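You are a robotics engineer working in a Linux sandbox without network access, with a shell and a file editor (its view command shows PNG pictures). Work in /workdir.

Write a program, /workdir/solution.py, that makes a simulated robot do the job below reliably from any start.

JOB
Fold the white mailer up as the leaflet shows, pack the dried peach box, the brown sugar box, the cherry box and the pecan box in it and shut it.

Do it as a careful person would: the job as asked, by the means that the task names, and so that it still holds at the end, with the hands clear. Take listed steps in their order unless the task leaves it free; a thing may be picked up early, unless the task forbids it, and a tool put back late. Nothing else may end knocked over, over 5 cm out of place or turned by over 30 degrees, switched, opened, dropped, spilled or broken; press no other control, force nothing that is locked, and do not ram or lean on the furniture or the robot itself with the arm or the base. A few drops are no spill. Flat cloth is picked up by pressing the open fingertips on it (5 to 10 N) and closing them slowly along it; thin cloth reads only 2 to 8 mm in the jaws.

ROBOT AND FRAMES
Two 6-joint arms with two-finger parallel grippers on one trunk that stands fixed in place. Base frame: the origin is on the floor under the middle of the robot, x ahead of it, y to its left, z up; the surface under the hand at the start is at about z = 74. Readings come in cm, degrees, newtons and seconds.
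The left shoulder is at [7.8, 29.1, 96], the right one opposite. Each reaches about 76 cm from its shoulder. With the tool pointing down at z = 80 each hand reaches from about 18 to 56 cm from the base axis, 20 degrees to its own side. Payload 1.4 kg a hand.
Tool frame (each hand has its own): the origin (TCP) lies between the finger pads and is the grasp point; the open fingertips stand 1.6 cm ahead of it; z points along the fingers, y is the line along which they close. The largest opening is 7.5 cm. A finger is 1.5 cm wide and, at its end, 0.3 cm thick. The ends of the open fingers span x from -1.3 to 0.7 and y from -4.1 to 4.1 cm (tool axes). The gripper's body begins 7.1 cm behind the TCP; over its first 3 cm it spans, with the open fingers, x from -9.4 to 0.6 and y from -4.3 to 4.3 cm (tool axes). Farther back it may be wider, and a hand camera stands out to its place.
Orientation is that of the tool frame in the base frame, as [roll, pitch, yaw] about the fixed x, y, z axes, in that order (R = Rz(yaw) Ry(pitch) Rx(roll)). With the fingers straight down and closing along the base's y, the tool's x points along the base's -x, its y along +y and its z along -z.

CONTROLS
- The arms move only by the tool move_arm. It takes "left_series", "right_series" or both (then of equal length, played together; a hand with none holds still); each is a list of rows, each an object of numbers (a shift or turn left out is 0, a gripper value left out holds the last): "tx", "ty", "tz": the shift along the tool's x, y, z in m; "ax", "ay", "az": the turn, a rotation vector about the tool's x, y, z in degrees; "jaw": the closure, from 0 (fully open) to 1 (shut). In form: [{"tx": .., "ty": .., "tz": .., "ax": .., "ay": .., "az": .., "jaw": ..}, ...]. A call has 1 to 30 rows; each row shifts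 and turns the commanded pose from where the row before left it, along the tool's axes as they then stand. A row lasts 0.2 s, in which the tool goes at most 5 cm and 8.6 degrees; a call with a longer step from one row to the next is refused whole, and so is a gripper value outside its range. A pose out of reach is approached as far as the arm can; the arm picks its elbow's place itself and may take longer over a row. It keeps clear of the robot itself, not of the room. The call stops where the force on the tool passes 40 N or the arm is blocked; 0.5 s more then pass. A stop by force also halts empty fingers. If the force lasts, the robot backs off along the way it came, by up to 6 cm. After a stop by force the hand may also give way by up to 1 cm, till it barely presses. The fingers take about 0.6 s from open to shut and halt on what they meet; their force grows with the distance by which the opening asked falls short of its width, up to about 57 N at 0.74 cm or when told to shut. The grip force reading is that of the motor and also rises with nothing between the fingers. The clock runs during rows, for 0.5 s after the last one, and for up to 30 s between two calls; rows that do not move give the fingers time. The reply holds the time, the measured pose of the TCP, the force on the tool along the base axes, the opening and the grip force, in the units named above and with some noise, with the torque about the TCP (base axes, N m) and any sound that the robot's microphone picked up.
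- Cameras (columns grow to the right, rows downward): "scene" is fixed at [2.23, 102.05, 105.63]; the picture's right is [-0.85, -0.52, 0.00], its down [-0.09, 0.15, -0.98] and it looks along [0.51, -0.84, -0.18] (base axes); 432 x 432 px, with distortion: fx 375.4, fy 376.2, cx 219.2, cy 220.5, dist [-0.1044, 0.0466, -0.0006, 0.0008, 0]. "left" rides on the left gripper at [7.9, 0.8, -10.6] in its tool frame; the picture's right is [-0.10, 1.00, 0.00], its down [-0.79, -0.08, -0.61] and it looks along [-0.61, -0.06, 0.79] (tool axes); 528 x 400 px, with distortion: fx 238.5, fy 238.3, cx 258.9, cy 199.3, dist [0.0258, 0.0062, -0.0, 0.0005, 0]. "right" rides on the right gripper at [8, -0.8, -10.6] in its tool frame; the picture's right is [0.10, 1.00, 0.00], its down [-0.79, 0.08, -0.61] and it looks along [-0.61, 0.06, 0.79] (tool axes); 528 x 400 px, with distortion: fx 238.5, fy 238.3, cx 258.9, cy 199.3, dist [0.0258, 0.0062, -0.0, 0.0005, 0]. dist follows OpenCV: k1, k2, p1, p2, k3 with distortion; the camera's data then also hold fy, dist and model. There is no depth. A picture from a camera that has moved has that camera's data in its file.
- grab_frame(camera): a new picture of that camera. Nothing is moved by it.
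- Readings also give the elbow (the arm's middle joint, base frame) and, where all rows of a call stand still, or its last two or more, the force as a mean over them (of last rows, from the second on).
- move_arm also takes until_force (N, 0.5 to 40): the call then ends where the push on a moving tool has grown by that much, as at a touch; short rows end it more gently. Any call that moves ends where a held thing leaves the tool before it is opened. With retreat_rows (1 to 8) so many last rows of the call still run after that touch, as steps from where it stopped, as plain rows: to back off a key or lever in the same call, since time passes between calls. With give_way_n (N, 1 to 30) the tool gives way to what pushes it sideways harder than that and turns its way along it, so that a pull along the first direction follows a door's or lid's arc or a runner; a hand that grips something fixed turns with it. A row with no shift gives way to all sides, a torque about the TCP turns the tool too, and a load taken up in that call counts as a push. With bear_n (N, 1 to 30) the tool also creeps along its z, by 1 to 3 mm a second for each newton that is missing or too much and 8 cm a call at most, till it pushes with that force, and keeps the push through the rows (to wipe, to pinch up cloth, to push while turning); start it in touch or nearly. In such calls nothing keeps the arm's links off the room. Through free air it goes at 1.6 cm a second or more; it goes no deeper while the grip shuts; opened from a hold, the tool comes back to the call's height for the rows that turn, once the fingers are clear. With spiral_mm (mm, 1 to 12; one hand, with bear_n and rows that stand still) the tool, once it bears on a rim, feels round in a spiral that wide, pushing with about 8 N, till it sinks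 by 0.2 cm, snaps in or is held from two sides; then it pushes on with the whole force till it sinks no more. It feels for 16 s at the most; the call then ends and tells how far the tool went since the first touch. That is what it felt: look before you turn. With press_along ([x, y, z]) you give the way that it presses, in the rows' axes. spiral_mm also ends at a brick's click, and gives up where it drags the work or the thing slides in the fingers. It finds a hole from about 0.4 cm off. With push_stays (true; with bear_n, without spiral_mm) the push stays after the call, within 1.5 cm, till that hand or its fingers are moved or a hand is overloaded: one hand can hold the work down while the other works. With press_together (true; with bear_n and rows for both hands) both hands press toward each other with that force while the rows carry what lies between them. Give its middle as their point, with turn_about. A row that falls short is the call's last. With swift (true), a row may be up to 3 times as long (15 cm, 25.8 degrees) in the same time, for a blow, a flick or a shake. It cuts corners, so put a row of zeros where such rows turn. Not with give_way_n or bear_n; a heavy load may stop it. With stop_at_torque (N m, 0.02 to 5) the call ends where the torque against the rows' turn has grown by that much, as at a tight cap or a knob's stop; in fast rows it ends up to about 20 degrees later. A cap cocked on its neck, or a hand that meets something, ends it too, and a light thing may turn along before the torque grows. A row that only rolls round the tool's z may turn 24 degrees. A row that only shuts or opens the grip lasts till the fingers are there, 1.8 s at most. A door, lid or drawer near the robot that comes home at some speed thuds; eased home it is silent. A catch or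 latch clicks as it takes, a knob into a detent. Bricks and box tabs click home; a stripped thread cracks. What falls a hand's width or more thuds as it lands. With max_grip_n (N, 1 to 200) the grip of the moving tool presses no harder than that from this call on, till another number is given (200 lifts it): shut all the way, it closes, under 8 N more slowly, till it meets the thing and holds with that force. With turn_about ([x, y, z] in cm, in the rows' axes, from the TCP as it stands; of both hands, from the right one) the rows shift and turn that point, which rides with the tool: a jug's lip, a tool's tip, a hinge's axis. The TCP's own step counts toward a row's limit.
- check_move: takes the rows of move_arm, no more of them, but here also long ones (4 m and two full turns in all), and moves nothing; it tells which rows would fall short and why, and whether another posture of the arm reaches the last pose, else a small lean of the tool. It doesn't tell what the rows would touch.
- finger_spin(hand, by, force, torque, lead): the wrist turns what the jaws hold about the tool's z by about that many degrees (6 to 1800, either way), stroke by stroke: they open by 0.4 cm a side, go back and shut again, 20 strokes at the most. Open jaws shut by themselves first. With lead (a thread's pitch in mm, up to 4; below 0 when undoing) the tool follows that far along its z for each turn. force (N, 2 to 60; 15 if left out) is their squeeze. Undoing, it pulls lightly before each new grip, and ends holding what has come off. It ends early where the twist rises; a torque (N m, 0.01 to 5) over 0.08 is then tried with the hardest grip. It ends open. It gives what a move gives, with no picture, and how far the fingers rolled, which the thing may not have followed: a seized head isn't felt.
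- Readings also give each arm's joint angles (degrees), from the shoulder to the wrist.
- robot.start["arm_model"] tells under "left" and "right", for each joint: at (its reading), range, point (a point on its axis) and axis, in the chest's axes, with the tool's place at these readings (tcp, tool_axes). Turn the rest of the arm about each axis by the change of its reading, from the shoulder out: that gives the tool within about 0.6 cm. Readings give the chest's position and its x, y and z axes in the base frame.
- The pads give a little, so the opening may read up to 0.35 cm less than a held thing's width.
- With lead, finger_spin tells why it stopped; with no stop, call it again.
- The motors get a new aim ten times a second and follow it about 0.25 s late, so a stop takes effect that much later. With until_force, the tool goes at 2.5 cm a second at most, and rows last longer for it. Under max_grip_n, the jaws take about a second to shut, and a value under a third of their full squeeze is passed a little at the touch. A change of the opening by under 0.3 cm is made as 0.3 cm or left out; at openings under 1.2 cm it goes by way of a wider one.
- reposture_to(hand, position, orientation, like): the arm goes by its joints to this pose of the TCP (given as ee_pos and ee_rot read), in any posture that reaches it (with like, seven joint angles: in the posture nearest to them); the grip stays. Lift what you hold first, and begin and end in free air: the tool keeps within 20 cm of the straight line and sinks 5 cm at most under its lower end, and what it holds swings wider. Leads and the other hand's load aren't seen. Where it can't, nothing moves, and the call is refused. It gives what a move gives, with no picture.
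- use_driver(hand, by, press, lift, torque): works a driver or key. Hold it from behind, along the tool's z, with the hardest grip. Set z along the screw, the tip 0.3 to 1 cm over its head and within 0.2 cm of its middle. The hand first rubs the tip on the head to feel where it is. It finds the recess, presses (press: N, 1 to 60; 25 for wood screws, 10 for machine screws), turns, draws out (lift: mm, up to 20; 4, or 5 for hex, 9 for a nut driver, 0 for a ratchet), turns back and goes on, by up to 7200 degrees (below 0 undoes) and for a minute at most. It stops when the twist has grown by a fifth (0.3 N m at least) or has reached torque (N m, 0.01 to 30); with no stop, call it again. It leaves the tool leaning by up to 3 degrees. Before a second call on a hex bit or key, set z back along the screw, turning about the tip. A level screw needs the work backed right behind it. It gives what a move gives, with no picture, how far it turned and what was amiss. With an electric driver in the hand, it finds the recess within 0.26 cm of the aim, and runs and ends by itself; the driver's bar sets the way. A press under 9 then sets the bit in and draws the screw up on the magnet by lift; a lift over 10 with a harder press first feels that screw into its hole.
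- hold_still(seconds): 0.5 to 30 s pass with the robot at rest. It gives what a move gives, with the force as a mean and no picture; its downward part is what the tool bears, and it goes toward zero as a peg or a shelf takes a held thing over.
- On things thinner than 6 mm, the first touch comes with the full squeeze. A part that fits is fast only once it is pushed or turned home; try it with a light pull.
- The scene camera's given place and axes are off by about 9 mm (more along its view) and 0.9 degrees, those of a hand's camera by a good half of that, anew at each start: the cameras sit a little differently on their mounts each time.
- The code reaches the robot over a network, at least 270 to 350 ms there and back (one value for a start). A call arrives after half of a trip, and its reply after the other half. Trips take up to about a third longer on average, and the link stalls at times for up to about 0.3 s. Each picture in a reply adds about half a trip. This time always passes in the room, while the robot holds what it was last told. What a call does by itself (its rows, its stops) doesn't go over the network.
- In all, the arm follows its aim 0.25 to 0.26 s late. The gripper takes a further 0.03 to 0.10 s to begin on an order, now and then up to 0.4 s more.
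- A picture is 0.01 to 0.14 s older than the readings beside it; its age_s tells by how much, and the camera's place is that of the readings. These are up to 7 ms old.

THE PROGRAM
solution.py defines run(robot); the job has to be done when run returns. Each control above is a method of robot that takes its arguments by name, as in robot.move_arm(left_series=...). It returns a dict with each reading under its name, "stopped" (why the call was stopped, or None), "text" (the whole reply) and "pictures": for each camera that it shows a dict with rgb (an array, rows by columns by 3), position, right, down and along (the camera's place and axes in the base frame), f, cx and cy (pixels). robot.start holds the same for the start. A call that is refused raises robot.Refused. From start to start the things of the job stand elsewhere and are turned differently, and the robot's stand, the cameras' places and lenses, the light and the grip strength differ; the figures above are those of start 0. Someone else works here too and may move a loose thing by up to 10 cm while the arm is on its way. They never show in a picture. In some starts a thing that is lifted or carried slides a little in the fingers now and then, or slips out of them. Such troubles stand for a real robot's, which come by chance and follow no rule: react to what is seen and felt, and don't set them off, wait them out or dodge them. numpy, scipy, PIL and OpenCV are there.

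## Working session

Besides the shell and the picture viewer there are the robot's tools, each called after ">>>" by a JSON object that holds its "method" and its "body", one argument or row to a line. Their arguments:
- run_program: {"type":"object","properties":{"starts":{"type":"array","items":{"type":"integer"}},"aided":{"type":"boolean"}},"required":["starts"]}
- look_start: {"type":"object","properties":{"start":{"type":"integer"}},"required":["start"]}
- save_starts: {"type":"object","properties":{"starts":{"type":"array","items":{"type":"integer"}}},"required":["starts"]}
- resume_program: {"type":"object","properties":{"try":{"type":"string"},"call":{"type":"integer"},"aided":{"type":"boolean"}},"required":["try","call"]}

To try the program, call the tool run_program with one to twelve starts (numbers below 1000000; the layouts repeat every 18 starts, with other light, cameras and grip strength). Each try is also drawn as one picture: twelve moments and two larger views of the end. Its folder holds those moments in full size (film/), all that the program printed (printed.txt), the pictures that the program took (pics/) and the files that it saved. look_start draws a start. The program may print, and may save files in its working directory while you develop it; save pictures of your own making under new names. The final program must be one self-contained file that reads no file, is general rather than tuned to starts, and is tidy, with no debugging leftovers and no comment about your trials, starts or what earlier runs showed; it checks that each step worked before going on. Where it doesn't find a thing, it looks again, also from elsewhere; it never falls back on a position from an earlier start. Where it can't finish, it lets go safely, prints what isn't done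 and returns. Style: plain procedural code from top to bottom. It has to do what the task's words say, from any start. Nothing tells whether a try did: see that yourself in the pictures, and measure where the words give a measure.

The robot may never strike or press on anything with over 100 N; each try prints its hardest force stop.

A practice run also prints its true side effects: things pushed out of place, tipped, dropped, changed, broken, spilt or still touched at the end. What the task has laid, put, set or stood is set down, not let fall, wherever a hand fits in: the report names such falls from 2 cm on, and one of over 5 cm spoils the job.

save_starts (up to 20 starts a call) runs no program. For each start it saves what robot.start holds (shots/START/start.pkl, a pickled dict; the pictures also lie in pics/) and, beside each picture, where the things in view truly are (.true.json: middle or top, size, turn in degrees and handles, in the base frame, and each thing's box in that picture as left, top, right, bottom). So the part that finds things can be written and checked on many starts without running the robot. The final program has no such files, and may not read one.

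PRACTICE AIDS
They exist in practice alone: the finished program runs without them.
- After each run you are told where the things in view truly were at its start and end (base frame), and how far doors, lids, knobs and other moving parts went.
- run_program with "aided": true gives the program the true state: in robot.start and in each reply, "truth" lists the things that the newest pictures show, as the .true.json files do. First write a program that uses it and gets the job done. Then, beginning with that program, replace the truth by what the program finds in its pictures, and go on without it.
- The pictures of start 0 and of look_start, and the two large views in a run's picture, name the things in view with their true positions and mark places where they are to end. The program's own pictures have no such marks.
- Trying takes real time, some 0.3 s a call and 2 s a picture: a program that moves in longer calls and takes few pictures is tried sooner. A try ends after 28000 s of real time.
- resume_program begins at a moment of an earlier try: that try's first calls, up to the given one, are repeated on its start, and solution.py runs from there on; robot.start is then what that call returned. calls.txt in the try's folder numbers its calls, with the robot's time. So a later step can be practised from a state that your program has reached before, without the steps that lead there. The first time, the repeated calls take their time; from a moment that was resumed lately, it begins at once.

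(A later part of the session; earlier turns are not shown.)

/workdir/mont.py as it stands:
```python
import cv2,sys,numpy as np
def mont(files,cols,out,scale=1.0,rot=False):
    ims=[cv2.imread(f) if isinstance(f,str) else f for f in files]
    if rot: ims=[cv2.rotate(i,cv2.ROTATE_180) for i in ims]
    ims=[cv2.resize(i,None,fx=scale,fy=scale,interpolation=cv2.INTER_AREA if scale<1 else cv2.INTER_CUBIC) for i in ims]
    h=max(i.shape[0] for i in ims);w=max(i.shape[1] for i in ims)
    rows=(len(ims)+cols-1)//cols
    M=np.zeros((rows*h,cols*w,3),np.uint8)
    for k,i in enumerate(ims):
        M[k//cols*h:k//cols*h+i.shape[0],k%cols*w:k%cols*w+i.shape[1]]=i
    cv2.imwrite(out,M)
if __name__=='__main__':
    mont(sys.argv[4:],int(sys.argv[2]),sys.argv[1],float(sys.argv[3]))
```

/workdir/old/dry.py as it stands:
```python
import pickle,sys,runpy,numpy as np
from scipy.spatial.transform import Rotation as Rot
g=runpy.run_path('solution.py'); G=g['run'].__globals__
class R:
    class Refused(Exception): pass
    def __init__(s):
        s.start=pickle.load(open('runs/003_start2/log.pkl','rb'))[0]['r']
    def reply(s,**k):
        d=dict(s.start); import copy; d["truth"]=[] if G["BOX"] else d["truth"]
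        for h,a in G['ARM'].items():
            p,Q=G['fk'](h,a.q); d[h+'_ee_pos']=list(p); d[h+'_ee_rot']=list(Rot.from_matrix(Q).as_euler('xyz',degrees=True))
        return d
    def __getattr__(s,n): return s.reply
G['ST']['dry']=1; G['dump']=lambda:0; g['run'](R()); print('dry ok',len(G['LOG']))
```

```bash
cd /workdir; cat src/d_calib.py src/e_goods.py src/f_handling.py
```

```text
# ---------------------------------------------------------------- pictures

def project(view, points, camera=None):
    """Pixels of points in the robot's frame."""
    position, axes = camera or view.camera
    local = (np.asarray(points, float) - position) @ axes
    flat = np.clip(local[..., :2] / np.maximum(local[..., 2:], .5), -4, 4)
    radius = np.minimum((flat ** 2).sum(-1, keepdims=True), 2.5)
    return flat * (1 + view.bend[0] * radius + view.bend[1] * radius ** 2) * view.focus + view.centre


def on_level(view, pixels, height):
    """The points, at a height above the table, that pixels show."""
    seen = flat = (pixels - view.centre) / view.focus
    for _ in range(4):
        radius = (flat ** 2).sum(-1, keepdims=True)
        flat = seen / (1 + view.bend[0] * radius + view.bend[1] * radius ** 2)
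    rays = np.c_[flat, np.ones(len(flat))] @ view.camera[1].T
    return view.camera[0] + rays * (TABLE + height - view.camera[0][2]) / np.minimum(rays[:, 2:], -.05)


def sample(image, pixels):
    return map_coordinates(image, [pixels[..., 1], pixels[..., 0]], order=1)


def free_pixels(view):
    """1 where the picture is not filled by the robot itself, else 0."""
    free = np.zeros(view.rgb.shape[:2], np.float32)
    free[2:330, 2:-2] = 1
    for hand, (tool, width) in view.hands.items():
        parts = [[(x, y, z) for x in (-9.6, .9) for y in (-4.7, 4.7) for z in (-5.5, -9)]]
        for sign in (1, -1):
            parts.append([(x, sign * (width / 2 + y), z) for x, z, thick in
                          ((.8, 1.8, .5), (-.7, 1.8, .5), (-9.2, -5, 2.8), (.8, -5, 2.8), (.8, -1.2, 1.7))
                          for y in (-.2, thick)])
        if hand != view.hand:
            parts.append([(x, y, z) for x in (-8, 11) for y in (-3, 3) for z in (-9.5, -13.5)])
        for part in parts:
            points = tool[0] + np.array(part) @ tool[1].T
            if ((points - view.camera[0]) @ view.camera[1][:, 2]).min() > 1:
                cv2.fillConvexPoly(free, cv2.convexHull(project(view, points).astype(np.int32)), 0)
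        links = [*skeleton(hand, inverse(hand, tool))[2][1:5], tool[0] + tool[1] @ [-CRANK, 0, -10]]
        for point in through(links, 8):
            depth = (point - view.camera[0]) @ view.camera[1][:, 2]
            if depth > 12:
                cv2.circle(free, project(view, point).astype(int).tolist(), int(4.5 * view.focus[0] / depth), 0, -1)
    return cv2.erode(free, np.ones((5, 5)))


def develop(view):
    """Works out, with the present calibration, where a picture was taken and what in it is white card."""
    view.hands = {hand: (true_pose(hand, joints, sense, ARM[hand].errors, torques), width)
                  for hand, (joints, sense, torques, width) in view.readings.items()}
    arm = ARM[view.hand]
    view.camera = true_camera(view.hands[view.hand][0], arm.mount, arm.errors)
    view.free = free_pixels(view)
    view.card = np.clip((view.tint - arm.white + .26) / .12, -1, 1) * view.free
    return view


def photograph(hand):
    picture = LINK.robot.grab_frame(camera=hand)['pictures'][hand]
    camera, mount = camera_pose(picture), ARM[hand].mount
    rotation = camera[1] @ mount[1].T
    readings = {}
    for each, pose in ((hand, (camera[0] - rotation @ mount[0], rotation)), (OTHER[hand], read_pose(OTHER[hand]))):
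        joints = inverse(each, pose)
        readings[each] = joints, ARM[each].sense, weight_torques(each, joints), opening(each)
    dev_view(hand, picture, readings)  #D
    return make_view(hand, picture, readings)


def make_view(hand, picture, readings):
    rgb = cv2.GaussianBlur(np.asarray(picture['rgb'], np.float32), (0, 0), .6)
    tint = cv2.GaussianBlur(np.log((rgb[..., 2] + 3) / (rgb[..., 0] + 3)), (0, 0), .6)
    return develop(SimpleNamespace(hand=hand, rgb=rgb, tint=tint, readings=readings, bend=picture['dist'][:2],
                                   focus=np.array([picture['f'], picture['fy']]),
                                   centre=np.array([picture['cx'], picture['cy']])))


# ---------------------------------------------------------------- calibration on the flat blank

ASIDE = (30, 40, 24, 0, 10, 0)
CALIBRATION_POSES = [(30, 17, 12, 15, 10, -50), (40, 17, 9, 20, 45, -95), (40, 16, 9, -15, 45, -85),
                     (47, 21, 17, -10, 20, -110), (45, 13, 15, 5, -20, -95), (35, 7, 9, 35, 25, -30),
                     (27, 3, 15, -10, -10, -10), (40, -7, 17, -5, 10, 70), (46, 21, 14, -15, 40, 65),
                     (36, 16, 13, 10, 40, 105)]
STRAIGHT_EDGES = [(-13.43, 1.5, -13.43, 9), (-13.18, 10, -13.05, 12.3), (-12.8, 13.16, -11.86, 14.84),
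                  (-11.3, 15.22, -7.3, 15.22), (-6.29, 15.6, -6.29, 16.9), (-5.87, 17.8, -5.62, 24.4),
                  (-1.6, 24.88, 1.6, 24.88), (5.62, 24.4, 5.87, 17.8), (6.29, 16.9, 6.29, 15.6),
                  (7.3, 15.22, 11.3, 15.22), (11.86, 14.84, 12.8, 13.16), (19.1, 15.11, 22.2, 15.11),
                  (22.7, 14.52, 24.55, 9.23), (26, 8.27, 29.6, 8.27), (32.12, 5.6, 32.12, 0)]


def blank_outline():
    """Points on the straight edges of the flat blank, and their outward normals."""
    points, normals = [], []
    for x0, y0, x1, y1 in STRAIGHT_EDGES:
        length = np.hypot(x1 - x0, y1 - y0)
        for point in np.linspace((x0, y0, 0), (x1, y1, 0), max(3, int(length / .4))):
            for hand in HANDS:
                points.append(mirror(hand) @ point)
                normals.append(mirror(hand) @ [y0 - y1, x1 - x0, 0] / length)
    return np.array(points), np.array(normals)


def spot_blank(views):
    """A rough place of the flat blank, by matching its shape against the table as seen from above."""
    grid = np.dstack([*np.mgrid[-15:85:.5, -62:62:.5], np.full((200, 248), TABLE)])
    plan = sum(sample(view.card, project(view, grid)) * np.minimum(1, 30 / norm(grid - view.camera[0])) ** 3
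               for view in views).astype(np.float32)
    best = (-np.inf,)
    for yaw in range(-66, 67, 3):
        shape = np.zeros((145, 145), np.float32)
        for *_, outline in PANELS.values():
            corners = np.array(outline) @ rot_z(yaw)[:2, :2].T * 2 + 72
            cv2.fillPoly(shape, [corners[:, ::-1].round().astype(np.int32)], 1)
        scores = cv2.matchTemplate(plan, 2 * shape - cv2.dilate(shape, np.ones((9, 9))), cv2.TM_CCORR)
        _, score, _, (column, line) = cv2.minMaxLoc(scores)
        best = max(best, (score, *grid[line + 72, column + 72, :2], yaw))
    return dict(zip(('x', 'y', 'yaw'), best[1:]))


def trace_blank(view, place):
    """Finds the blank's outline in a picture. Returns its points, with their pixels and the normals there."""
    def shifted(change):
        return camera[0] + change[:3], turned(change[3:]) @ camera[1]

    def misses(change):
        return ((project(view, points[good], shifted(change)) - found[good]) * across[good]).sum(1)

    origin, axes = frame(place)
    camera = axes.T @ (view.camera[0] - origin), axes.T @ view.camera[1]
    points, normals = blank_outline()
    for span in (24, 16, 10, 6, 3, 3):
        points[:, 2] = np.where(((camera[0] - points) * normals).sum(1) > 0, 0, 2 * HALF)
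        pixels = project(view, points, camera)
        across = (project(view, points + .05 * np.cross(normals, UP), camera) - pixels)[:, ::-1] * [1, -1]
        across /= norm(across)[:, None] + 1e-9
        offsets = np.arange(-span - 3, span + 3.01, .25)
        lines = pixels[:, None] + offsets[:, None] * across[:, None]
        blue, card = sample(view.rgb[..., 2], lines), sample(view.card, lines)
        drop = blue[:, 9:-15] - blue[:, 15:-9]
        strength = drop * ((card[:, :-24] > .3) & (card[:, 24:] < -.3))
        peak = np.clip(strength.argmax(1), 2, drop.shape[1] - 3)
        before, top, after = (drop[np.arange(len(peak)), peak + i] for i in (-2, 0, 2))
        offset = offsets[12 + peak] + .5 * np.clip((after - before) / np.maximum(4 * top - 2 * before - 2 * after, 1e-6), -1, 1)
        found = pixels + offset[:, None] * across
        good = (strength.max(1) > 8) & (abs(offset) < span)
        change = least_squares(lambda x: np.r_[misses(x), x * (1 if span > 5 else .1)], np.zeros(6),
                               loss='cauchy', f_scale=span / 6).x
        close = abs(misses(change)) < .5
        camera = shifted(change)
    return points[good][close], found[good][close], across[good][close]


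def fingertip_pixels(views, tips):
    """Where the dark fingertips are in pictures that show them against changing backgrounds."""
    image = np.percentile([view.rgb[..., 0] for view in views], 75, axis=0).astype(np.float32)
    pixels = []
    for left, top in project(views[0], tips, ARM[views[0].hand].mount).astype(int) - [24, 20]:
        patch = cv2.resize(image[top:top + 48, left:left + 48], None, fx=4, fy=4, interpolation=cv2.INTER_CUBIC)
        dark = patch < (np.percentile(patch[-30:], 15) + np.percentile(patch[:40], 15)) / 2
        _, labels, sizes, _ = cv2.connectedComponentsWithStats(dark.astype(np.uint8))
        finger = labels == 1 + sizes[1:, cv2.CC_STAT_AREA].argmax()
        end = np.argmax(finger.sum(1) >= 10)
        pixels.append([left + (np.nonzero(finger[:end + 8])[1].mean() + .5) / 4 - .5, top + end / 4 - .5])
    return np.array(pixels)


def solve_calibration(views):
    """Fits the errors of both arms and the blank's place. Returns the share of the pictures that agree with them."""
    def unpack(x):
        return dict(zip(HANDS, USUAL_ERRORS + x[3:].reshape(2, -1) * ERROR_SPREAD)), dict(zip(place, x[:3]))

    def outline_misses(x):
        errors, blank = unpack(x)
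        origin, axes = frame(blank)
        for view, (points, pixels, across) in traces:
            joints, sense, torques, _ = view.readings[view.hand]
            tool = true_pose(view.hand, joints, sense, errors[view.hand], torques)
            camera = true_camera(tool, ARM[view.hand].mount, errors[view.hand])
            yield ((project(view, origin + points @ axes.T, camera) - pixels) * across).sum(1)

    def tip_misses(x):
        for hand, errors in unpack(x)[0].items():
            camera = true_camera((np.zeros(3), np.eye(3)), ARM[hand].mount, errors)
            yield (project(own[hand][0], tips, camera) - tip_pixels[hand]).ravel()

    def misses(x):
        return np.concatenate([x[3:], *(2 * m for m in tip_misses(x)), *(.4 * m for m in outline_misses(x))])

    own = {hand: [view for view in views if view.hand == hand] for hand in HANDS}
    tips = np.array([[.57, -3.92, 1.6], [.57, 3.92, 1.6], [.57, 0, 1.6]])
    tip_pixels = {hand: np.r_[fingertip_pixels(own[hand][::2], tips[:2]), fingertip_pixels(own[hand][1::2], tips[2:])]
                  for hand in HANDS}
    for hand in HANDS:
        ARM[hand].white = np.median(np.concatenate(
            [view.tint[(view.card > 0) & (view.rgb[..., 0] < 245) & (view.rgb[..., 2] > 60)] for view in own[hand]]))
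    place = spot_blank([develop(view) for view in views])
    x = np.r_[list(place.values()), np.zeros(2 * len(USUAL_ERRORS))]
    for rough in (True, False):
        traces = [(view, trace_blank(develop(view), spot_blank([view]) if rough else MAILER)) for view in views]
        for scale in (8, 2) if rough else (2,):
            x = least_squares(misses, x, loss='cauchy', f_scale=scale, max_nfev=15).x
        errors, blank = unpack(x)
        MAILER.update(blank)
        for hand in HANDS:
            ARM[hand].errors = errors[hand]
        rough or note('cal ' + f'{min(map(len, outline_misses(x)))} {max(np.median(abs(m)) for m in outline_misses(x)):.1f}' + f' tips {abs(np.array(list(tip_misses(x)))).max():.1f} x {abs(x[3:]).max():.1f}')  #D
    return np.mean([len(m) > 40 and np.median(abs(m)) < .7 for m in outline_misses(x)])


def stand_aside():
    move({hand: swing(hand, over_table(hand, *ASIDE)) for hand in HANDS})


def calibrate():
    """Looks at the flat blank from many postures, to learn what each arm's readings miss."""
    stand_aside()
    views = []
    for hand in HANDS:
        for i, pose in enumerate(CALIBRATION_POSES):
            go(hand, *swing(hand, over_table(hand, *pose, width=0 if i % 2 else OPEN)), way(rows=2))
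            views.append(photograph(hand))
        go(hand, *swing(hand, over_table(hand, *ASIDE)))
    if solve_calibration(views) < .8:
        raise Trouble('the pictures of the flat mailer do not agree')


# ---------------------------------------------------------------- finding the boxes

LARGE, SMALL = (8.0, 5.2, 2.4), (6.8, 4.6, 2.1)
# The size of each box, and how red and how green the rim round its label is.
GOODS = {'dried peach box': (LARGE, (.89, .46)), 'brown sugar box': (LARGE, (.45, .19)),
         'cherry box': (SMALL, (.65, .07)), 'pecan box': (SMALL, (.1, .27))}
RIM, LABEL = .2, .75  # how far from the edge of a box's top they are looked for


def rim_colour(view, size, place, top):
    """The colour of a box's rim against its label, in terms that glare does not change."""
    ring = np.array([(a, b, 0) for s in (1, -1) for t in np.linspace(-.7, .7, 8) for a, b in ((s, t), (t, s))])
    colours = []
    for inset in (RIM, LABEL):
        pixels = project(view, ring * (np.divide(size, 2) - inset) @ rot_z(place[2]).T + [*place[:2], TABLE + top])
        colours.append([np.median(sample(view.rgb[..., i], pixels)) + 1 for i in range(3)])
    red, green, blue = np.divide(*colours)
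    return np.array([red - blue, green - blue]) / max(1 - blue, .05)


def spot_labels(view, size, near, radius, base):
    """Light rectangles in a darker rim that fit the top of a box: their contrast, size, x, y and yaw."""
    step, turn = (.2, 5) if radius > 3 else (.1, 2)
    reach = int((radius + 5) / step)
    grid = np.dstack([*np.mgrid[-reach:reach + 1, -reach:reach + 1] * step, np.zeros((2 * reach + 1,) * 2)])
    pixels = project(view, grid + [*near[:2], TABLE + base + size[2]])
    plan = np.dstack([np.log(sample(view.rgb[..., 2], pixels) + 8), sample(view.free, pixels)])
    found = []
    for yaw in range(0, 180, turn):
        image = cv2.warpAffine(plan, cv2.getRotationMatrix2D((reach, reach), -yaw, 1), plan.shape[:2])
        sides = []
        for axis in (0, 1):
            length = int(.36 * size[1 - axis] / step) * 2 + 1
            strips = cv2.blur(image, (1, length) if axis else (length, 1))
            for sign in (1, -1):
                label, rim = (np.roll(strips, sign * round((size[axis] / 2 - inset) / step), axis)
                              for inset in (LABEL, RIM))
                sides.append((label[..., 0] - rim[..., 0]) * (rim[..., 1] > .9))
        scores = (4 / np.sum(1 / np.maximum(sides, .01), axis=0) * (norm(grid) < radius)).astype(np.float32)
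        for line, column in np.argwhere((scores > .35) & (scores == cv2.dilate(scores, np.ones((21, 21))))):
            found.append((scores[line, column], size, *(near[:2] + (rot_z(yaw) @ grid[line, column])[:2]), yaw))
    return found


def spot_boxes(view, near, radius, base=0.0):
    """The boxes that lie within a radius, at a height. For each: how clearly it is seen, and its x, y and yaw."""
    seen, spots = {}, []
    for rough in sorted(spot_labels(view, LARGE, near, radius, base) + spot_labels(view, SMALL, near, radius, base))[::-1]:
        if any(norm(np.subtract(rough[2:4], spot)) < 4 for spot in spots):
            continue
        spots.append(rough[2:4])
        exact = [max(spot_labels(view, size, rough[2:], 1, base), default=rough) for size in (LARGE, SMALL)]
        for score, size, *place in sorted(exact, reverse=True):
            colour = rim_colour(view, size, place, base + size[2])
            name = min(GOODS, key=lambda each: norm(colour - GOODS[each][1]))
            if GOODS[name][0] == size and norm(colour - GOODS[name][1]) < .25:
                seen.setdefault(name, (score, np.array(place)))
                break
    return seen


# ---------------------------------------------------------------- handling the boxes

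PLACES = {}  # x, y and yaw of each box that was seen on the table
SURVEY_POSES = [(42, 42, 26, 5, 0, -90), (46, 18, 26, 15, 0, -90), (42, 30, 24, 25, 0, 0), (38, 42, 20, 10, 0, 0),
                (34, 30, 22, 0, -15, -60), (44, 16, 22, 35, 0, 0), (30, 18, 24, 0, 0, -90)]
GRIP_HEIGHT, GRIP_FORCE = .9, 15
PACKING_PITCH = {LARGE: 20, SMALL: 2}  # so that the hand fits into the mailer


def require(condition, complaint):
    if not condition:
        raise Trouble(complaint)


def survey(names):
    """Looks over the table from one pose after another, until the named boxes are seen clearly."""
    scores = dict.fromkeys(names, 0)
    for pose in SURVEY_POSES:
        move({hand: swing(hand, over_table(hand, *pose, width=0)) for hand in HANDS})
        for hand in HANDS:
            for name, (score, place) in spot_boxes(photograph(hand), (47, 27 * SIDE[hand]), 34).items():
                if score > scores.get(name, np.inf):
                    scores[name], PLACES[name] = score, place
        if min(scores.values()) > .6:
            return
    require(min(scores.values()) > 0, f'the {min(scores, key=scores.get)} is not to be seen')


def hand_for(name):
    return 'left' if PLACES[name][1] > 0 else 'right'


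def grip_pose(place, pitch, lift=0.0):
    rotation = rot_z(place[2]) @ leaning(pitch) @ DOWN
    return np.array([*place[:2], TABLE + GRIP_HEIGHT + lift]) - rotation @ TIP, rotation


def choose_grip(hand, place, pitches):
    """The first pitch, with the better of the two yaws, at which a hand reaches a box well. None if there is none."""
    def ease(yaw):
        poses = [grip_pose([*place[:2], yaw], pitch, lift) for lift in (0, 10)]
        corners = poses[0][0] + np.array([(11, 2, -13), (11, -2, -13), (-9.4, 4, -8), (-9.4, -4, -8)]) @ poses[0][1].T
        return min(*(margin(hand, pose) for pose in poses), 6 * (corners[:, 0].min() - TRUNK))

    for pitch in pitches:
        yaw = max(place[2], place[2] + 180, key=ease)
        if ease(yaw) > 9:
            return yaw, pitch
    return None


def look_at_box(hand, name):
    """Looks from the hand's present pose, and if need be from beside it. Returns how far the box is from where it was."""
    position, rotation = ARM[hand].pose
    for lean in (0, 14, -14):
        go(hand, way((position + rotation @ [0, .15 * lean, -.2 * abs(lean)], rotation @ rot_x(lean))), way(rows=1))
        score, place = spot_boxes(photograph(hand), PLACES[name], 13).get(name, (0, None))
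        score > .8 or note(f'see {name[:6]} {score:.2f}' + (fmt((place - np.array(DEV.truth.get(name, [0] * 5))[[0, 1, 3]] + 90) % 180 - 90) if score else ''))  #D
        if score > .5:
            moved, PLACES[name] = norm(place[:2] - PLACES[name][:2]), place
            return moved
    raise Trouble(f'the {name} is not where it was')


def pull_closer(hand, name):
    """Hooks the shut fingers over a box that lies too far off, and draws it toward the shoulder."""
    def hook(beyond, height, **more):
        x, y, yaw = PLACES[name]
        outward = rot_z(np.degrees(np.arctan2(y - shoulder(hand)[1], x - shoulder(hand)[0])))
        rotation = outward @ mirror(hand) @ leaning(52, 0, -90) @ DOWN @ mirror(hand)
        edge = .5 / max(abs(outward[:, 0] @ rot_z(yaw)) / GOODS[name][0])
        point = [x, y, TABLE + height] + outward[:, 0] * (edge + beyond)
        return way((point - rotation @ [-1, 0, 1.6], rotation), **more)

    go(hand, *swing(hand, hook(-14, 10, width=0)))
    look_at_box(hand, name)
    go(hand, hook(2, 10, pace=1.5))
    go(hand, hook(2, 1, pace=1), hook(-13, 1, pace=1), hook(-12, 5), hook(-24, 11))
    PLACES[name][:2] += (hook(-13, 0).pose[0] - hook(2, 0).pose[0])[:2]
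    look_at_box(hand, name)


def pick_up(name, pitches):
    """Grips a box across its width. Returns the hand and the pitch that it took."""
    for _ in range(5):
        hand = hand_for(name)
        grip = choose_grip(hand, PLACES[name], pitches)
        if grip is None:
            require(norm(PLACES[name][:2] - shoulder(hand)[:2]) > 40, f'the {name} lies too close to be gripped')
            pull_closer(hand, name)
            continue
        yaw, pitch = grip
        go(hand, *swing(hand, way(grip_pose([*PLACES[name][:2], yaw], pitch, 7), OPEN)))
        if look_at_box(hand, name) < 3:
            break
    else:
        raise Trouble(f'the {name} cannot be reached')
    place = [*PLACES[name][:2], yaw + (PLACES[name][2] - yaw + 90) % 180 - 90]
    go(hand, way(grip_pose(place, pitch, 3), GOODS[name][0][1] + 2, rows=3), way(grip_pose(place, pitch), pace=.7),
       way(width=0, rows=6), max_grip_n=GRIP_FORCE)
    carry(hand, name, rise(hand, 1.5))
    return hand, pitch


def carry(hand, name, *ways):
    go(hand, *ways)
    require(abs(opening(hand) + .1 - GOODS[name][0][1]) < .45, f'the {name} is not in the hand')


def set_down(hand, name, pose):
    """Lowers a box until it bears on what is under it, and lets go."""
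    carry(hand, name, way((pose[0] + 1.5 * UP, pose[1]), pace=1.5))
    go(hand, way(pose, pace=.4), press(hand, -2 * UP))
    let_go(hand, GOODS[name][0][1] + .7)
    go(hand, rise(hand, 10), max_grip_n=200)


def is_parked(name):
    x, y, _ = place = PLACES[name]
    return abs(y) > 36.5 and x < 53 and choose_grip(hand_for(name), place, [PACKING_PITCH[GOODS[name][0]]]) is not None


def parking_place(name):
    """A free place beside the room that the folding takes."""
    def crowding(place):
        boxes = min(norm(place[:2] - other[:2]) for each, other in PLACES.items() if each != name)
        card = norm(place[:2] - outline[:, :2]).min()
        return 10 * max(11 - boxes, 0) + 10 * max(6 - card, 0) + abs(place[1]) + .2 * abs(place[0] - (43 if GOODS[name][0] == LARGE else 32))

    origin, axes = frame(MAILER)
    outline = origin + blank_outline()[0] @ axes.T
    nearest = 36 if GOODS[name][0] == LARGE else 30
    return min((np.array([x, y * SIDE[hand_for(name)], 0]) for x in range(nearest, 47) for y in range(39, 45)), key=crowding)


def park(name):
    goal = parking_place(name)
    hand, pitch = pick_up(name, (2, 20, 32, -12) if PLACES[name][0] < 52 else (20, 32))
    goal[2] = 0 if choose_grip(hand, goal, [pitch]) else -60 * SIDE[hand]
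    carry(hand, name, rise(hand, 2.5))
    carry(hand, name, *swing(hand, way(grip_pose(goal, pitch, 4))))
    PLACES[name] = goal
    set_down(hand, name, grip_pose(goal, pitch))
    look_at_box(hand, name)
```

```bash
cd /workdir; cat prim.py
```

```text
UP=np.array([0,0,1.])
def wing(B,L,Wd,psi,s=7.0,d=3.2,F=0):
    Q=Ry(-(F+B+L)); p=np.array([-6.15,0,.14])+Ry(-F)@[12.3,0,0]+Ry(-F-B)@[7.3,0,0]+Q@[s,8.66,0]; Q=Q@Rx(Wd)
    return p+Q@[0,d,0],Q@Rz(-psi)@Rx(-90)
def chain(O,d,r,x=0): return np.array([x,9.83,.14])+Rx(O)@[0,7.3,0]+Rx(O+d/2)@[0,.69,0]+Rx(O+d)@[0,r,-.14]
def rise(h,dz): return W(ARM[h].pose[0]+dz*UP)
def drag(c,yaw):
    R=Rz(-70); P=np.array([-1,19.5,.3])
    move(**{h:[at(h,P+9*UP,R,w=0),at(h,P+UP,R),at(h,P,R,n=3),push(h,-6*UP,4)] for h in SIDE})
    aim=np.array([*c,74.]),Rz(yaw); cc,MM=BOX['c'],BOX['M']
    for it in range(3):
        d=aim[0]-BOX['c']; Q=aim[1]@BOX['M'].T
        if np.linalg.norm(d)<.5 and abs(rvec(Q)[2])<1.5: break
        cc=cc+d; MM=Q@MM; BOX.update(c=cc,M=MM)
        move(**{h:at(h,P,R,n=8,F=flip(h)@MM.T@d/np.linalg.norm(d)*3.5+[0,0,-6]) for h in SIDE}); note('drag')
    move(**{h:[at(h,where(h),R,F=0,n=2),at(h,P+9*UP,R)] for h in SIDE}); note('dragged')
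def hold(h,p,R,f=14,lat=(0,0),z=5,w=0): do(h,at(h,[*p,z],R,w=w),at(h,[*p,1.3],R,v=1.5),at(h,[*p,.3],R,n=3),push(h,[0,0,-3],3),push(h,[*lat,-f],5))
def unhold(h,z=4): do(h,push(h,0),rise(h,z))
def pry(h,edge,inward,R,tip,r,top,f=5,lift=2):
    edge=np.array([*edge,0.]); u=np.array([*inward,0.]); z=UP; ax=np.cross(z,u); o=other(h); Fo=ARM[o].F[:3]
    do(h,at(h,edge-.8*u+4*z,R,tip,w=0),at(h,edge-.8*u+z,R,tip,n=3),at(h,edge-.8*u,R,tip,n=3),push(h,-3*z,3),at(h,edge,R,tip,n=3,F=3*u-3.5*z))
    for lat,dn in ((6,4),(8,4),(8,2.7),(8,1.4),(8,0)):
        do(h,push(h,lat*u-dn*z)); note(f'touch{dn}',h)
        if (where(h,tip)-edge)@u>-.45: break
    p=where(h,tip)*[1,1,0]
    do(h,at(h,p,R,tip,n=2,F=u-4.5*z),W(n=1))
    move(**{h:push(h,f*u-5*z,5),o:W(F=Fo-BOX['M']@flip(h)@u*max(f-6,0),n=5)}); note('load',h)
    p0=where(h,tip)*[1,1,0]
    do(h,*[at(h,p0+r*u-rv(ax*a)@u*r,R,tip,F=rv(ax*a)@(f*u+(min(a/10,1)*(lift+2)-2)*z),n=1) for a in np.r_[0:16:1.6,np.linspace(16,top,8)]]); note('pry',h)
    p=where(h,tip); move(**{h:[at(h,p,R,tip,F=0,n=3),at(h,edge-1.5*u+p[2]*z,R,tip)],o:W(F=Fo,n=3)}); note('free')
def carry(h,c,yaw,ks):
    c0=BOX['c']; y0=rvec(BOX['M'])[2]; ws=[]
    for t,(p,R) in zip(np.linspace(0,1,len(ks)),ks):
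        BOX.update(c=c0+t*(np.r_[c,74]-c0),M=Rz(y0+t*(yaw-y0))); ws.append(at(h,p,R,F=0,n=1))
    do(h,*ws)
PSI=12
def tilted(t,F,Wd=40):
    p,R=wing(0,0,Wd,PSI,F=F); e=np.array([-13.43,0,0]); return e+Ry(-t)@(p-e),Ry(-t)@R
def back_wall(h):
    o=other(h)
    hold(o,(15,3),Rx(-30)@Ry(-10))
    R=Ry(-12); do(h,at(h,[20,17,6],R)); grab(h)
    pry(h,(20.3,15.1),(0,-1),R,(.5,-.25,1.6),6.45,45,5,2)
    p,R=wing(0,0,40,PSI)
    do(h,at(h,p+[0,5,3],R,w=5),at(h,p+[0,4,.6],R),at(h,p+[0,0,.6],R,n=4)); note('scoop',h)
    do(h,at(h,p,R,w=0,n=5)); note('grip',h); grab('scene')
    H=Rx(-30)@Rz(-90); unhold(o,6); do(o,at(o,[-3,8,11],H))
    do(h,*[at(h,*tilted(t,0),n=1) for t in range(2,15,2)])
    carry(h,(40,0),0,[tilted(t,0) for t in np.linspace(14,32,14)]); B=dict(BOX); note('tilt',h); BOX.update(B)
    do(o,at(o,[-9.3,0,6],H))
    move(**{o:[at(o,[-9.3,0,2.8],H,n=3),at(o,[-9,0,.3],H,F=-5*UP,n=6),push(o,-14*UP,5)],h:[W(n=3),at(h,*tilted(0,38),n=6)]}); note('pinned',o); BOX.update(B)
    do(h,*[at(h,*wing(3,0,40,PSI,F=a),F=Ry(-a)@[0,0,1],n=1) for a in range(40,77,4)]); note('front',h); BOX.update(B)
    do(h,*[at(h,*wing(0,0,40,PSI,F=a),F=0,n=1) for a in range(72,31,-5)]); note('half',h); BOX.update(B)
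    H=Ry(-15)@H; unhold(o,6); do(o,at(o,[-4,0,5],H),at(o,[-3,0,2.8],H,n=3))
    move(**{o:[at(o,[-3,0,.3],H,F=-7*UP,n=8),push(o,[2.5,0,-17],5)],h:[at(h,*wing(48*t,4*t,40-6*t,PSI,F=32-32*t),F=0,n=1) for t in np.arange(1,11)/10]}); note('floor',o,h); grab(h)
    K=[(48,4,34,0,0,0),(62,-6,28,-4,1.5,40),(85,-24,22,-5.5,-3,45),(105,-40,20,-6,-6,40),(120,-53,20,-5,-8,28),(135,-66,20,-3.5,-10,14),(150,-79,20,-2,-13,0),(166,-93,20,-1,-17,-10),(125,-62,22,0,-2,0)]
    for a,b in zip(K,K[1:]):
        do(h,*[at(h,*wing(*k[:3],PSI),F=[k[3],0,k[4],0,k[5],0],n=1) for k in np.linspace(a,b,6)[1:]]); note(f'{b[:2]}',h)
        if b[0]==166: wait(20)
    do(h,*[at(h,*wing(*k,PSI),F=0,n=1) for k in np.linspace((125,-62,22),(96,-52,25),6)]); note('back',h)
    release(h,4); do(h,at(h,*wing(96,-52,25,PSI,d=9))); grab('scene'); note('free')
    do(h,at(h,[2,22,14],Rx(-40)@Rz(-40))); unhold(o,3); note('away')
arc=lambda a,r,y:np.array([-6.15,y,.14])+Ry(a)@[-r,0,-.14]
def front_wall(h):
    o=other(h); Y=5; tip=(.3,.25,1.6); P=lambda a,f,r=5.6:at(h,arc(a,r,Y),Ry(min(0,max(a-110,-18)))@Rx(-40)@Rz(-90),tip,F=Ry(a)@[0,0,f],n=1)
    R=Rx(-30)@Rz(-90); do(h,at(h,[-13,10,9],R,w=0))
    hold(o,(2.2,4.5),Ry(-2)@Rx(-42)@Rz(-90),15,(-1.5,0),3); grab(h)
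    do(h,dict(P(25,0,8.5),n=None),P(20,0,7),P(30,1,6.3),*[P(a,3) for a in range(40,136,8)],*[P(a,(a-120)/3.3) for a in range(138,167,4)],W(n=2)); note('over',h); wait(1.5); note('waited',h)
    do(h,P(158,8),P(152,4),P(145,2),*[P(a,0) for a in range(135,70,-8)],at(h,[-10,Y+3,11],R,tip)); note('free')
def ears(h,first=True,front=(False,True)):
    o=other(h); R=Rx(-44)@Rz(84)
    if len(front)>1:
        do(h,at(h,[-6,22,12],Rx(-25)@Rz(-45)),at(h,[-6,22,11],Rx(-30)@Rz(30)))
        first and hold(o,(0,4),Rx(-25)@Rz(-90),15,(0,-1.5),3,5.2)
    for fr in front:
        s=1 if fr else -1
        def P(e,f,b=4.3,w=None,lean=0):
            n=np.array([s*np.cos(np.radians(e)),-np.sin(np.radians(e)),0]); p=np.array([s*(-6.15+lean+b*np.sin(np.radians(e))),9.5+b*np.cos(np.radians(e)),3])-.3*n
            w=max(0,s*p[0]+6.15-lean+np.interp(e,(90,125),(1.8,.3))) if w is None else w
            return at(h,p,R,(0,-s*(w/2+.1),1.6),w=w,F=f*n*[e<90,1,0],n=1)
        do(h,at(h,[-12.3*s,21,6],R,w=0),at(h,[-12.3*s,16,3.5],R),at(h,[-11.7*s,12.5,3.5],R,n=3)); grab(h)
        do(h,*[P(e,np.interp(e,(-30,0),(0,2))) for e in range(-45,126,10)]); note('ear',h)
        move(**{h:[P(135,1),P(145,1),P(155,0),P(166,0),W(n=3)]},max_grip_n=9); fr or wait(3); note('pinch',h)
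        move(**{h:[at(h,[s*(.2-6.29),6.7,3],R,(0,s*w/2,1.6),w=w,n=1) for w in ((2.4,3.2,4,4) if fr else (2.4,3.4,4.4,5.4,6.4,7.4,7.4))]},max_grip_n=200); note('open',h)
        if fr: do(h,at(h,[-6.1,7.5,5],R,(0,2,1.6),n=3),at(h,[-5.9,9,10],R,(0,2,1.6),n=5))
        else:
            do(h,at(h,[s*-6.5,7,3],R,(0,s*3.7,1.6),n=3)); note('off',h)
            p=ARM[h].pose[0]+BOX['M']@flip(h)@[0,7,1]; do(h,W(p,v=1),W(p+BOX['M']@flip(h)@[0,7,2]))
        note('free')
def side(h):
    R=Ry(-15); tip=(.5,-.25,1.6); z=UP
    do(h,at(h,[0,27,8],R,w=0)); grab(h)
    pry(h,(0,24.88),(0,-1),R,tip,8.7,48,5.5,1.5)
    Q=Rx(-40)@R
    do(h,at(h,[0,26.5,2],Q,tip),at(h,[0,26,.4],Q,tip,n=4),at(h,[0,22.8,.4],Q,tip,n=4)); note('under',h)
    P=lambda o,d,r,t,fy,fz,w:at(h,chain(o,d,r,-.8),Rx(-t)@R,(.5,-w/2-.2,1.6),w=w,F=[0,fy,fz],n=1)
    K=[(0,0,5.5,40,0,0,0),(14,45,5.2,40,-1,1,0),(45,48,4.8,35,-1.5,0,0),(75,52,4.6,22,-1.5,-1,7.5),(86,75,4.6,30,-1.5,-2,7.5),(88,92,4.6,38,-1.5,-3,7.5)]
    for a,b in zip(K,K[1:]):
        do(h,*[P(*k) for k in np.linspace(a,b,7)[1:]]); note(f'{b}',h)
def straddle(h,d,t,r,phi,fy,fz,tx=0,dw=0):
    a=np.array([-.8,9.75,7.44])+Rx(90+t)@[0,.69,0]+Rx(90+d)@[0,r,-.14]; n=Rx(phi)[:,1]
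    w=(9.89-a[1])/n[1] if phi<=0 else ([0,9.89,7.5]-a)@n
    return at(h,a+n*w/2,Rx(phi)@Ry(-15),(.5,0,1.6),w=w-dw,F=[0,fy,fz,tx,0,0],n=1)
def clamp(h,phi,F,z=2.9,n=4): return at(h,[-.8,9.43+2.2*np.sin(np.radians(phi)),z],Rx(phi)@Ry(-15),(.5,0,1.6),w=0,F=F,n=n)
def roll(h):
    K=[(97,78,4.6,-38,-2,-3,0,0),(122,98,4.4,-26,-3,-3,0,0),(140,100,4.6,-8,-3,-5,0,0),(150,100,5,16,-3,-6,0,0),(163,100,5,18,-3,-3,10,0),(172,80,5,18,-3,-3,50,.2),(180,70,5,18,-3,-3,50,.3)]
    for a,b in zip(K,K[1:]):
        do(h,*[straddle(h,*k) for k in np.linspace(a,b,7)[1:]]); note(f'{b[0]}',h)
    move(**{h:[clamp(h,10,[0,-3,-3,50]),clamp(h,0,[0,-3,-3,20])]},max_grip_n=15); note('flat',h)
    do(h,clamp(h,5,[0,-3,-8,80]),clamp(h,12,[0,-3,-8,80])); note('click',h)
    do(h,clamp(h,0,[0,0,-10,0])); note('hold',h)
GOODS=(('dried peach box','left',5.2,2.4,0),('brown sugar box','right',5.2,2.4,0),('cherry box','left',4.6,2.1,2.4),('pecan box','right',4.6,2.1,2.4))
def jmove(h,x): move(**{h:[W(p,R,w=x['w'],n=1) for p,R in jline(h,ARM[h].pose,(x['p'],x['R']))]})
def pack(T):
    for name,h,w,t,z in GOODS:
        g=T[name]; c=np.r_[g['centre'][:2],74.9]
        R=max((Rz(g['yaw']+k)@Ry(-2 if z else -20)@DOWN for k in (0,180)),key=lambda R:margin(ik(h,c-R@TIP,R))); p=c-R@TIP
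        jmove(h,W(p+9*UP,R,w=7.5)); do(h,W(p+3*UP),W(p,v=.7)); move(**{h:W(w=0,n=5)},max_grip_n=15); note('got',h)
        do(h,rise(h,10)); P=lambda dz,**k:at(h,[0 if z else .5,3.3,.28+.9+z+dz],Ry(-2 if z else -20),**k)
        jmove(h,at(h,[-1,27,11.5],Ry(-2 if z else -20))); do(h,P(10-z),P(1.5,v=1.5),P(0,v=.4),push(h,-2*UP)); note('put',h); release(h,w+.7); do(h,rise(h,10)); do(h,at(h,[-1,27,14],Ry(-15)))
PS=48
def both(f): return move(**{h:f(h) for h in HANDS})
def lidpt(L,s,y=0,T=0,r=0): return np.array([6.15,y,7.44])+Ry(-90-L)@[s,0,0]+Ry(-90-L-T)@[r,0,-.14]
def wings():
    L=ANG['L']+ANG['B']-90
    def G(h,L,Wd,d=4.2,off=0,back=0,**k):
        p,R=wing(90,L,Wd,PS,6.8,d); return at(h,p+R@[0,off,back],R,**k)
    off={h:4.2*np.tan(np.radians(38-ANG[h[0]+'W'])) for h in HANDS}
    both(lambda h:[G(h,L,38,8,off[h]*.8,2,w=7.5),G(h,L,38,4.2,off[h]*.8,v=1)]); note('around',*HANDS)
    move(**{h:[G(h,L,38,4.2,off[h]*.8,w=2.5,n=2),G(h,L,38,w=0,n=4),W(n=2)] for h in HANDS},max_grip_n=200); note('grip',*HANDS)
    c0=BOX['c']; M=BOX['M']; K=[(L,38,0,0,0),(-30,90,2.5,.8,-3),(0,91,7,1,-8),(20,91,11,1,-11),(39,91,13,.5,-12)]
    for a,b in zip(K,K[1:]):
        ws={h:[] for h in HANDS}
        for k in np.linspace(a,b,11)[1:]:
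            BOX.update(c=c0+[k[2],0,k[3]],M=M)
            for h in HANDS: ws[h].append(G(h,k[0],k[1],F=[.5,0,.7,0,k[4],0],n=1))
        move(**ws); note(f'{b[0]}',*HANDS)
    h='right'; release(h,2); do(h,G(h,36,90,back=4),at(h,[-5,16,14],Ry(-65)),at(h,[-3,20,20],Ry(-30))); note('rfree')
def shift(c):
    G=lambda h,z,**k:at(h,[-1,9.45,z],Ry(-5),**k)
    both(lambda h:[G(h,11,w=3),G(h,5.5,v=1.5)]); move(**{h:G(h,5.5,w=0,n=4) for h in HANDS},max_grip_n=15); note('walls',*HANDS)
    BOX.update(c=np.r_[c,74.],M=np.eye(3)); both(lambda h:G(h,5.5,n=10)); note('moved',*HANDS)
    for h in HANDS: release(h,3)
    move(**{k:[rise(k,7),at(k,[2,22,18],Ry(-5))] for k in HANDS},max_grip_n=200); grab('scene'); note('free')
def N(s,*h):
    B=dict(BOX); grab('scene'); r=ST['r']; ST['r']=dict(r,truth=LOG[-1]['r']['truth']); t=sync(); ST['r']=r; note(s+t,*h); BOX.update(B)
def fing(h,p,which,w,pitch,roll=25,**k): return at(h,p,Ry(-pitch)@Rx(-roll)@Rz(-90),(0,which*w/2,1.6),w=w,**k)
def fix():
    grab('scene'); r=ST['r']; ST['r']=dict(r,truth=LOG[-1]['r']['truth']); OUT.append(f'{len(LOG)-1} fix'+sync()); ST['r']=dict(r,truth=[])
def lower():
    h='right'; Y=3
    do(h,fing(h,[0,16,27],1,5.5,0,35),fing(h,[1.5,Y,25],1,7.5,0,35),fing(h,lidpt(33,11.3,Y)+[1,0,2],1,7.5,0),fing(h,lidpt(36,11.3,Y),1,5,0,F=[-1,0,-2],n=3)); N('on',h)
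    o='left'; release(o,2); p,Q=ARM[o].pose; do(o,W(p-4*Q[:,2]),at(o,[-5,16,14],Ry(-65)),at(o,[-7,26,22],Ry(-20))); N('lfree','right')
    c=BOX['c']; ws=[]
    for t in np.linspace(0,1,12):
        BOX.update(c=c+t*([40,0,74]-c)); a=38+12*t; ws.append(fing(h,lidpt(a,11.3,Y),1,7.4*np.sin(np.radians(a))+.7,0,F=[-1,0,-4],n=1))
    do(h,*ws); N('pulled',h)
    do(h,*[fing(h,lidpt(a,11.3,Y),1,7.5,0,F=[0,0,-5],n=1) for a in range(53,78,4)]); N('down',h)
    do(h,push(h,0),rise(h,9)); fix()
def crease():
    h='right'; o='left'
    P=lambda a,f,r=5.3,**k:fing(h,np.array([-6.15,0,7.6])+Ry(-a)@[-r,0,0],0,0,5+a*.3,35,F=Ry(-a)@[0,0,-f],**k)
    move(left=[fing(o,[3.5,14,19],0,0,0,35),fing(o,[3.5,2,11],0,0,0,35)],right=[fing(h,[-10.5,1,19],0,0,5,35)])
    do(o,fing(o,[3.5,1,7.8],0,0,0,35,F=-12*UP,n=6)); N('hold',o)
    do(h,P(-8,3,v=1.5)); N('on',h)
    for b in range(0,50,25): do(h,*[P(a,6,n=1) for a in range(b+5,b+26,5)]); N(f'{b+25}',h)
    wait(3)
    do(h,*[P(a,0,n=1) for a in range(45,10,-10)],P(0,0,9)); do(o,push(o,0),rise(o,4)); fix()
def tuck():
    h='right'; o='left'; Y=-.5
    E=lambda L,T,f,t=1.8,**k:at(h,lidpt(L,12,Y,T,6.67),Ry(-20)@Rx(-35)@Rz(-90),(0,.23+.28*t,1.6-t),w=0,F=[f,0,0],**k)
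    move(left=[fing(o,[9,Y,13],0,0,0,35),fing(o,[8.3,Y,5,],0,0,0,35),fing(o,[7.3,Y,5],0,0,0,35,n=3)],right=[fing(h,[-15,Y,9],0,0,20,35),E(69,27,0,v=1)]); N('block',o,h)
    K=[(69,27,0),(64,55,2),(58,80,2),(54,100,2),(52,112,2)]
    for a,b in zip(K,K[1:]):
        move(right=[E(*k,n=1) for k in np.linspace(a,b,7)[1:]],left=push(o,[-b[2],0,0],6)); N(f'{b}',h,o)
    wait(2)
    move(right=[E(*k,n=1) for k in np.linspace(K[-1],(50,50,0),10)],left=push(o,0,7)); N('back',h,o)
    P=lambda L,T,f,w=6,r=4.2,**k:fing(h,lidpt(L,12,Y,T,r),-1,w,38,35,F=Ry(90-L-T)@[0,0,-f],**k)
    do(h,fing(h,[-14,0,15],0,0,30,35),P(50,35,0)); N('ready',h)
    K=[(50,35,0),(50,65,0),(50,90,1),(50,115,3),(58,115,3,4.5),(68,107,2,4.5)]
    K=[(k+(6,))[:4] for k in K]
    for a,b in zip(K,K[1:]):
        move(right=[P(*k,n=1) for k in np.linspace(a,b,7)[1:]],left=push(o,[-b[2],0,0],6)); N(f'{b}',h,o)
    move(right=[P(68,100,0,6,n=4),fing(h,[-9,0,12],-1,7.5,38,35)],left=push(o,0,4)); N('off',h)
def shut():
    h='right'; o='left'
    do(o,rise(o,8),fing(o,[5,18,18],0,0,0,35))
    do(h,fing(h,[-7,1,17],0,0,10),fing(h,[-3.5,1,14],0,0,5),fing(h,[-4.5,1,7.7],0,0,5,F=-8*UP,v=1)); N('press',h)
    do(h,push(h,0),rise(h,8)); N('free'); wait(20); N('free')
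```

```bash
cd /workdir; cat lab.py dry.py pv.py; ls runs | tail -20
```

```text
import glob
exec(''.join(open(f).read() for f in sorted(glob.glob('src/[a-z]_*.py'))+['src/dev.py']))
from mont import mont
def load(run): 
    L=pickle.load(open(glob.glob(f'runs/{run}/log.pkl')[0],'rb'))
    for h in HANDS: vars(ARM[h]).update(L['arm'][h])
    return L
def runs(pat): return [d.split('/')[1] for p in pat.split() for d in sorted(glob.glob(f'runs/{p}*/log.pkl'))]
def V(v): return make_view(v['hand'],v['picture'],v['readings'])
def _samples(k,d=.5):
    P=np.array(PANELS[k][3],np.float32); lo,hi=P.min(0),P.max(0)
    G=[(x,y) for x in np.arange(lo[0],hi[0],d) for y in np.arange(lo[1],hi[1],d) if cv2.pointPolygonTest(P,(float(x),float(y)),False)>=0]
    E=[a+(b-a)*t for a,b in zip(P,np.roll(P,-1,0)) for t in np.arange(0,1,d/np.linalg.norm(b-a))]
    return np.c_[np.array(G+E),np.zeros(len(G+E))]
SAMP={}; BACK={v:k for k,v in SHORT.items()}
def boxd(X,lo,hi):
    d=np.maximum(np.array(lo)-X,X-hi); return np.linalg.norm(np.maximum(d,0),axis=1)+np.minimum(d.max(1),0)
def hand_dist(X,w):
    x,y,z=X.T; y=abs(y); t=1.6-z
    return {'fin':np.max([x-.6,(-.5-1.29*t-x)/1.63,-9.2-x,w/2-y,(y-w/2-.23-.3*t)/1.04,-t,t-7.9],0),'body':boxd(X,[-9.4,-4.3,-8.5],[.6,4.3,-6.3]),
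       'wr':boxd(X,[-7.4,-3,-20],[-1.4,3,-8.5]),'cam':boxd(X,[7.2,-2.2,-13],[10.2,2.2,-10]),'rod':boxd(X,[-2,-1.2,-12.5],[8,1.2,-10.5])}
def chk(h,g,ang=None,skip=(),lim=1,w=None):
    if not SAMP: SAMP.update({k:_samples(k) for k in PANELS})
    w=(g.width or 0) if w is None else w; p,R=g.pose; out=[]
    if ang is not None:
        for k,s,Q in zip(PANELS,*panel_poses(dict(MAILER,**{BACK[a]:b for a,b in ang.items()}))):
            for n,d in hand_dist((SAMP[k]@Q.T+s-p)@R,w).items():
                if d.min()-.14<lim and not(SHORT.get(k,k) in skip and n=='fin'): out.append(f'{n}-{SHORT.get(k,k)}:{d.min()-.14:.1f}')
    H=np.array([[x,s*y,z] for s in (1,-1) for x,y,z in ((-9,w/2+2.4,-5.3),(.6,w/2+2.4,-5.3),(-9.4,4.3,-6.3),(.6,4.3,-6.3),(10.6,2.2,-10),(10.6,2.2,-13))])@R.T+p
    return f"{inverse(h,g.pose).round().astype(int)} m{margin(h,g.pose):.0f} z{H[:,2].min()-74:.1f} "+' '.join(out)
def goto(L,c):
    e=[e for e in L['log'] if e[0]<=c and 'left_ee_pos' in e[2]][-1]; LINK.reply=e[2]; MAILER.update(e[5]['MAILER'])
    for h in HANDS: vars(ARM[h]).update(e[4][h])
    t={}; [t.update(x[3]) for x in L['log'] if x[0]<=c]; return t
import pickle,sys,runpy,numpy as np
from types import SimpleNamespace as NS
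from scipy.spatial.transform import Rotation as Rot
from scipy.spatial.distance import cdist
G=runpy.run_path('solution.py')['run'].__globals__; S=NS(**G); DEV=S.DEV
def hull(w):
    P=np.array([[x,s*y,z] for s in (1,-1) for x,y,z in ((.6,w/2+.3,1.6),(-.5,w/2+.3,1.6),(-9,w/2+2.4,-5.3),(.6,w/2+2.4,-5.3),(-9.4,4.3,-6.3),(.6,4.3,-6.3),(-9.4,4.3,-8.5),(.6,4.3,-8.5),(-7.2,2.8,-20),(-1.6,2.8,-20))])
    return np.r_[np.unique(((P[:,None]+P)/2).reshape(-1,3),axis=0),[[x,y,z] for x in (4,7,10.6) for y in (-2.2,2.2) for z in (-10,-13)]]
def balls(h,P,w):
    _,_,pts,ax=S.skeleton(h,S.inverse(h,P)); t=np.linspace(0,1,9)[:,None]; X=hull(w)@P[1].T+P[0]
    Y=np.r_[pts[2]+t*(pts[3]-pts[2]),pts[3]+t[::4]*(pts[4]-pts[3]),pts[4]+S.SIDE[h]*ax[4]*7*t[::4]]
    return np.r_[X,Y],np.r_[np.zeros(len(X)),np.full(len(Y),3.3)]
seen={}
def say(kind,val,txt=''):
    import traceback
    k=kind+' '+'>'.join(f'{x.name}:{x.lineno}' for x in traceback.extract_stack() if 'solution' in x.filename and x.name not in ('run','main','move','go','command_for','dev_joints','dev_tracks','attempt','<lambda>'))
    if k not in seen or val<seen[k][0]: seen[k]=(round(val,1),txt)
class R:
    class Refused(Exception): pass
    def __init__(s): s.start=pickle.load(open('shots/2/start.pkl','rb'))
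    def joints(s,h,q,P):
        m=S.margin(h,S.forward(h,q)) if S.margin(h,P)>0 else S.margin(h,P)
        if m<3: say('REACH',m,f'{h} {q.round()}')
        X=hull(S.ARM[h].width)@P[1].T+P[0]; low=X[X[:,2]<77.2]
        if len(low) and abs(low[:,1]).max()>30 and 'low' in sys.argv: say('LOW',-abs(low[:,1]).max(),low[abs(low[:,1]).argmax()])
        if X[:,0].max()>57: say('FAR',-X[:,0].max(),X[X[:,0].argmax()])
    def tracks(s,T):
        for i in range(max(map(len,T.values()))):
            P={h:T[h][min(i,len(T[h])-1)] if h in T else (S.ARM[h].command,S.ARM[h].width) for h in S.HANDS}; B={h:balls(h,*P[h]) for h in P}; a,b=B.values()
            d=(cdist(a[0],b[0])-a[1][:,None]-b[1]).min()
            if d<1.6: say('ARMS',d,i)
            for h in T:
                X=B[h][0]; d=(np.hypot(np.maximum(X[:,0]-15,0),np.maximum(abs(X[:,2]-84.5)-3,0)))[B[h][1]==0].min()
                if d<1.8: say('SLAB',d,f'{h} {i}')
    def reply(s,**k):
        d=dict(s.start,stopped=None,text='heard: click')
        for h,q in DEV.q.items():
            p,Q=S.forward(h,q); d[h+'_ee_pos']=list(p); d[h+'_ee_rot']=list(Rot.from_matrix(Q).as_euler('xyz',degrees=True))
        return d
    def __getattr__(s,n): return s.reply
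DEV.dry=R(); G['solve_calibration']=lambda v:1; G['photograph']=lambda h:NS(readings={h:[DEV.q[h]]}); G['require']=lambda *a:0
FAKE={'dried peach box':(56,38,74),'cherry box':(35,34,117),'brown sugar box':(49,-24,74),'pecan box':(69,-11,154)}
G['spot_boxes']=lambda v,near,r,base=0:{n:(1,np.array(G['PLACES'].get(n,p),float)) for n,p in FAKE.items()}
S.MAILER.update(x=35,y=3,yaw=10)
G['achieve']=lambda g,d,s,*a,**k:s(*a)
S.run(DEV.dry)
for k,v in seen.items(): print(k,*v)
print('\n'.join(l for l in DEV.out if 'EXC' in l or 'END' in l),DEV.calls)
from lab import *
import sys
L=load(runs(sys.argv[1])[0]); vs=eval("L['views']"+(sys.argv[2] if len(sys.argv)>2 else ''))
mont([np.asarray(v['picture']['rgb'])[...,::-1].copy() for v in vs],min(4,(len(vs)+1)//2) if len(vs)>3 else 3,'v/a.png',.7,True); print([v['call'] for v in vs])
077_start0
077_start15
077_start4
077_start6
078_start11
078_start15
078_start2
078_start6
079_start15
080_start15
081_start0
081_start2
081_start3
081_start9
082_start9
083_start3
084_start0
084_start1
084_start15
084_start5
```

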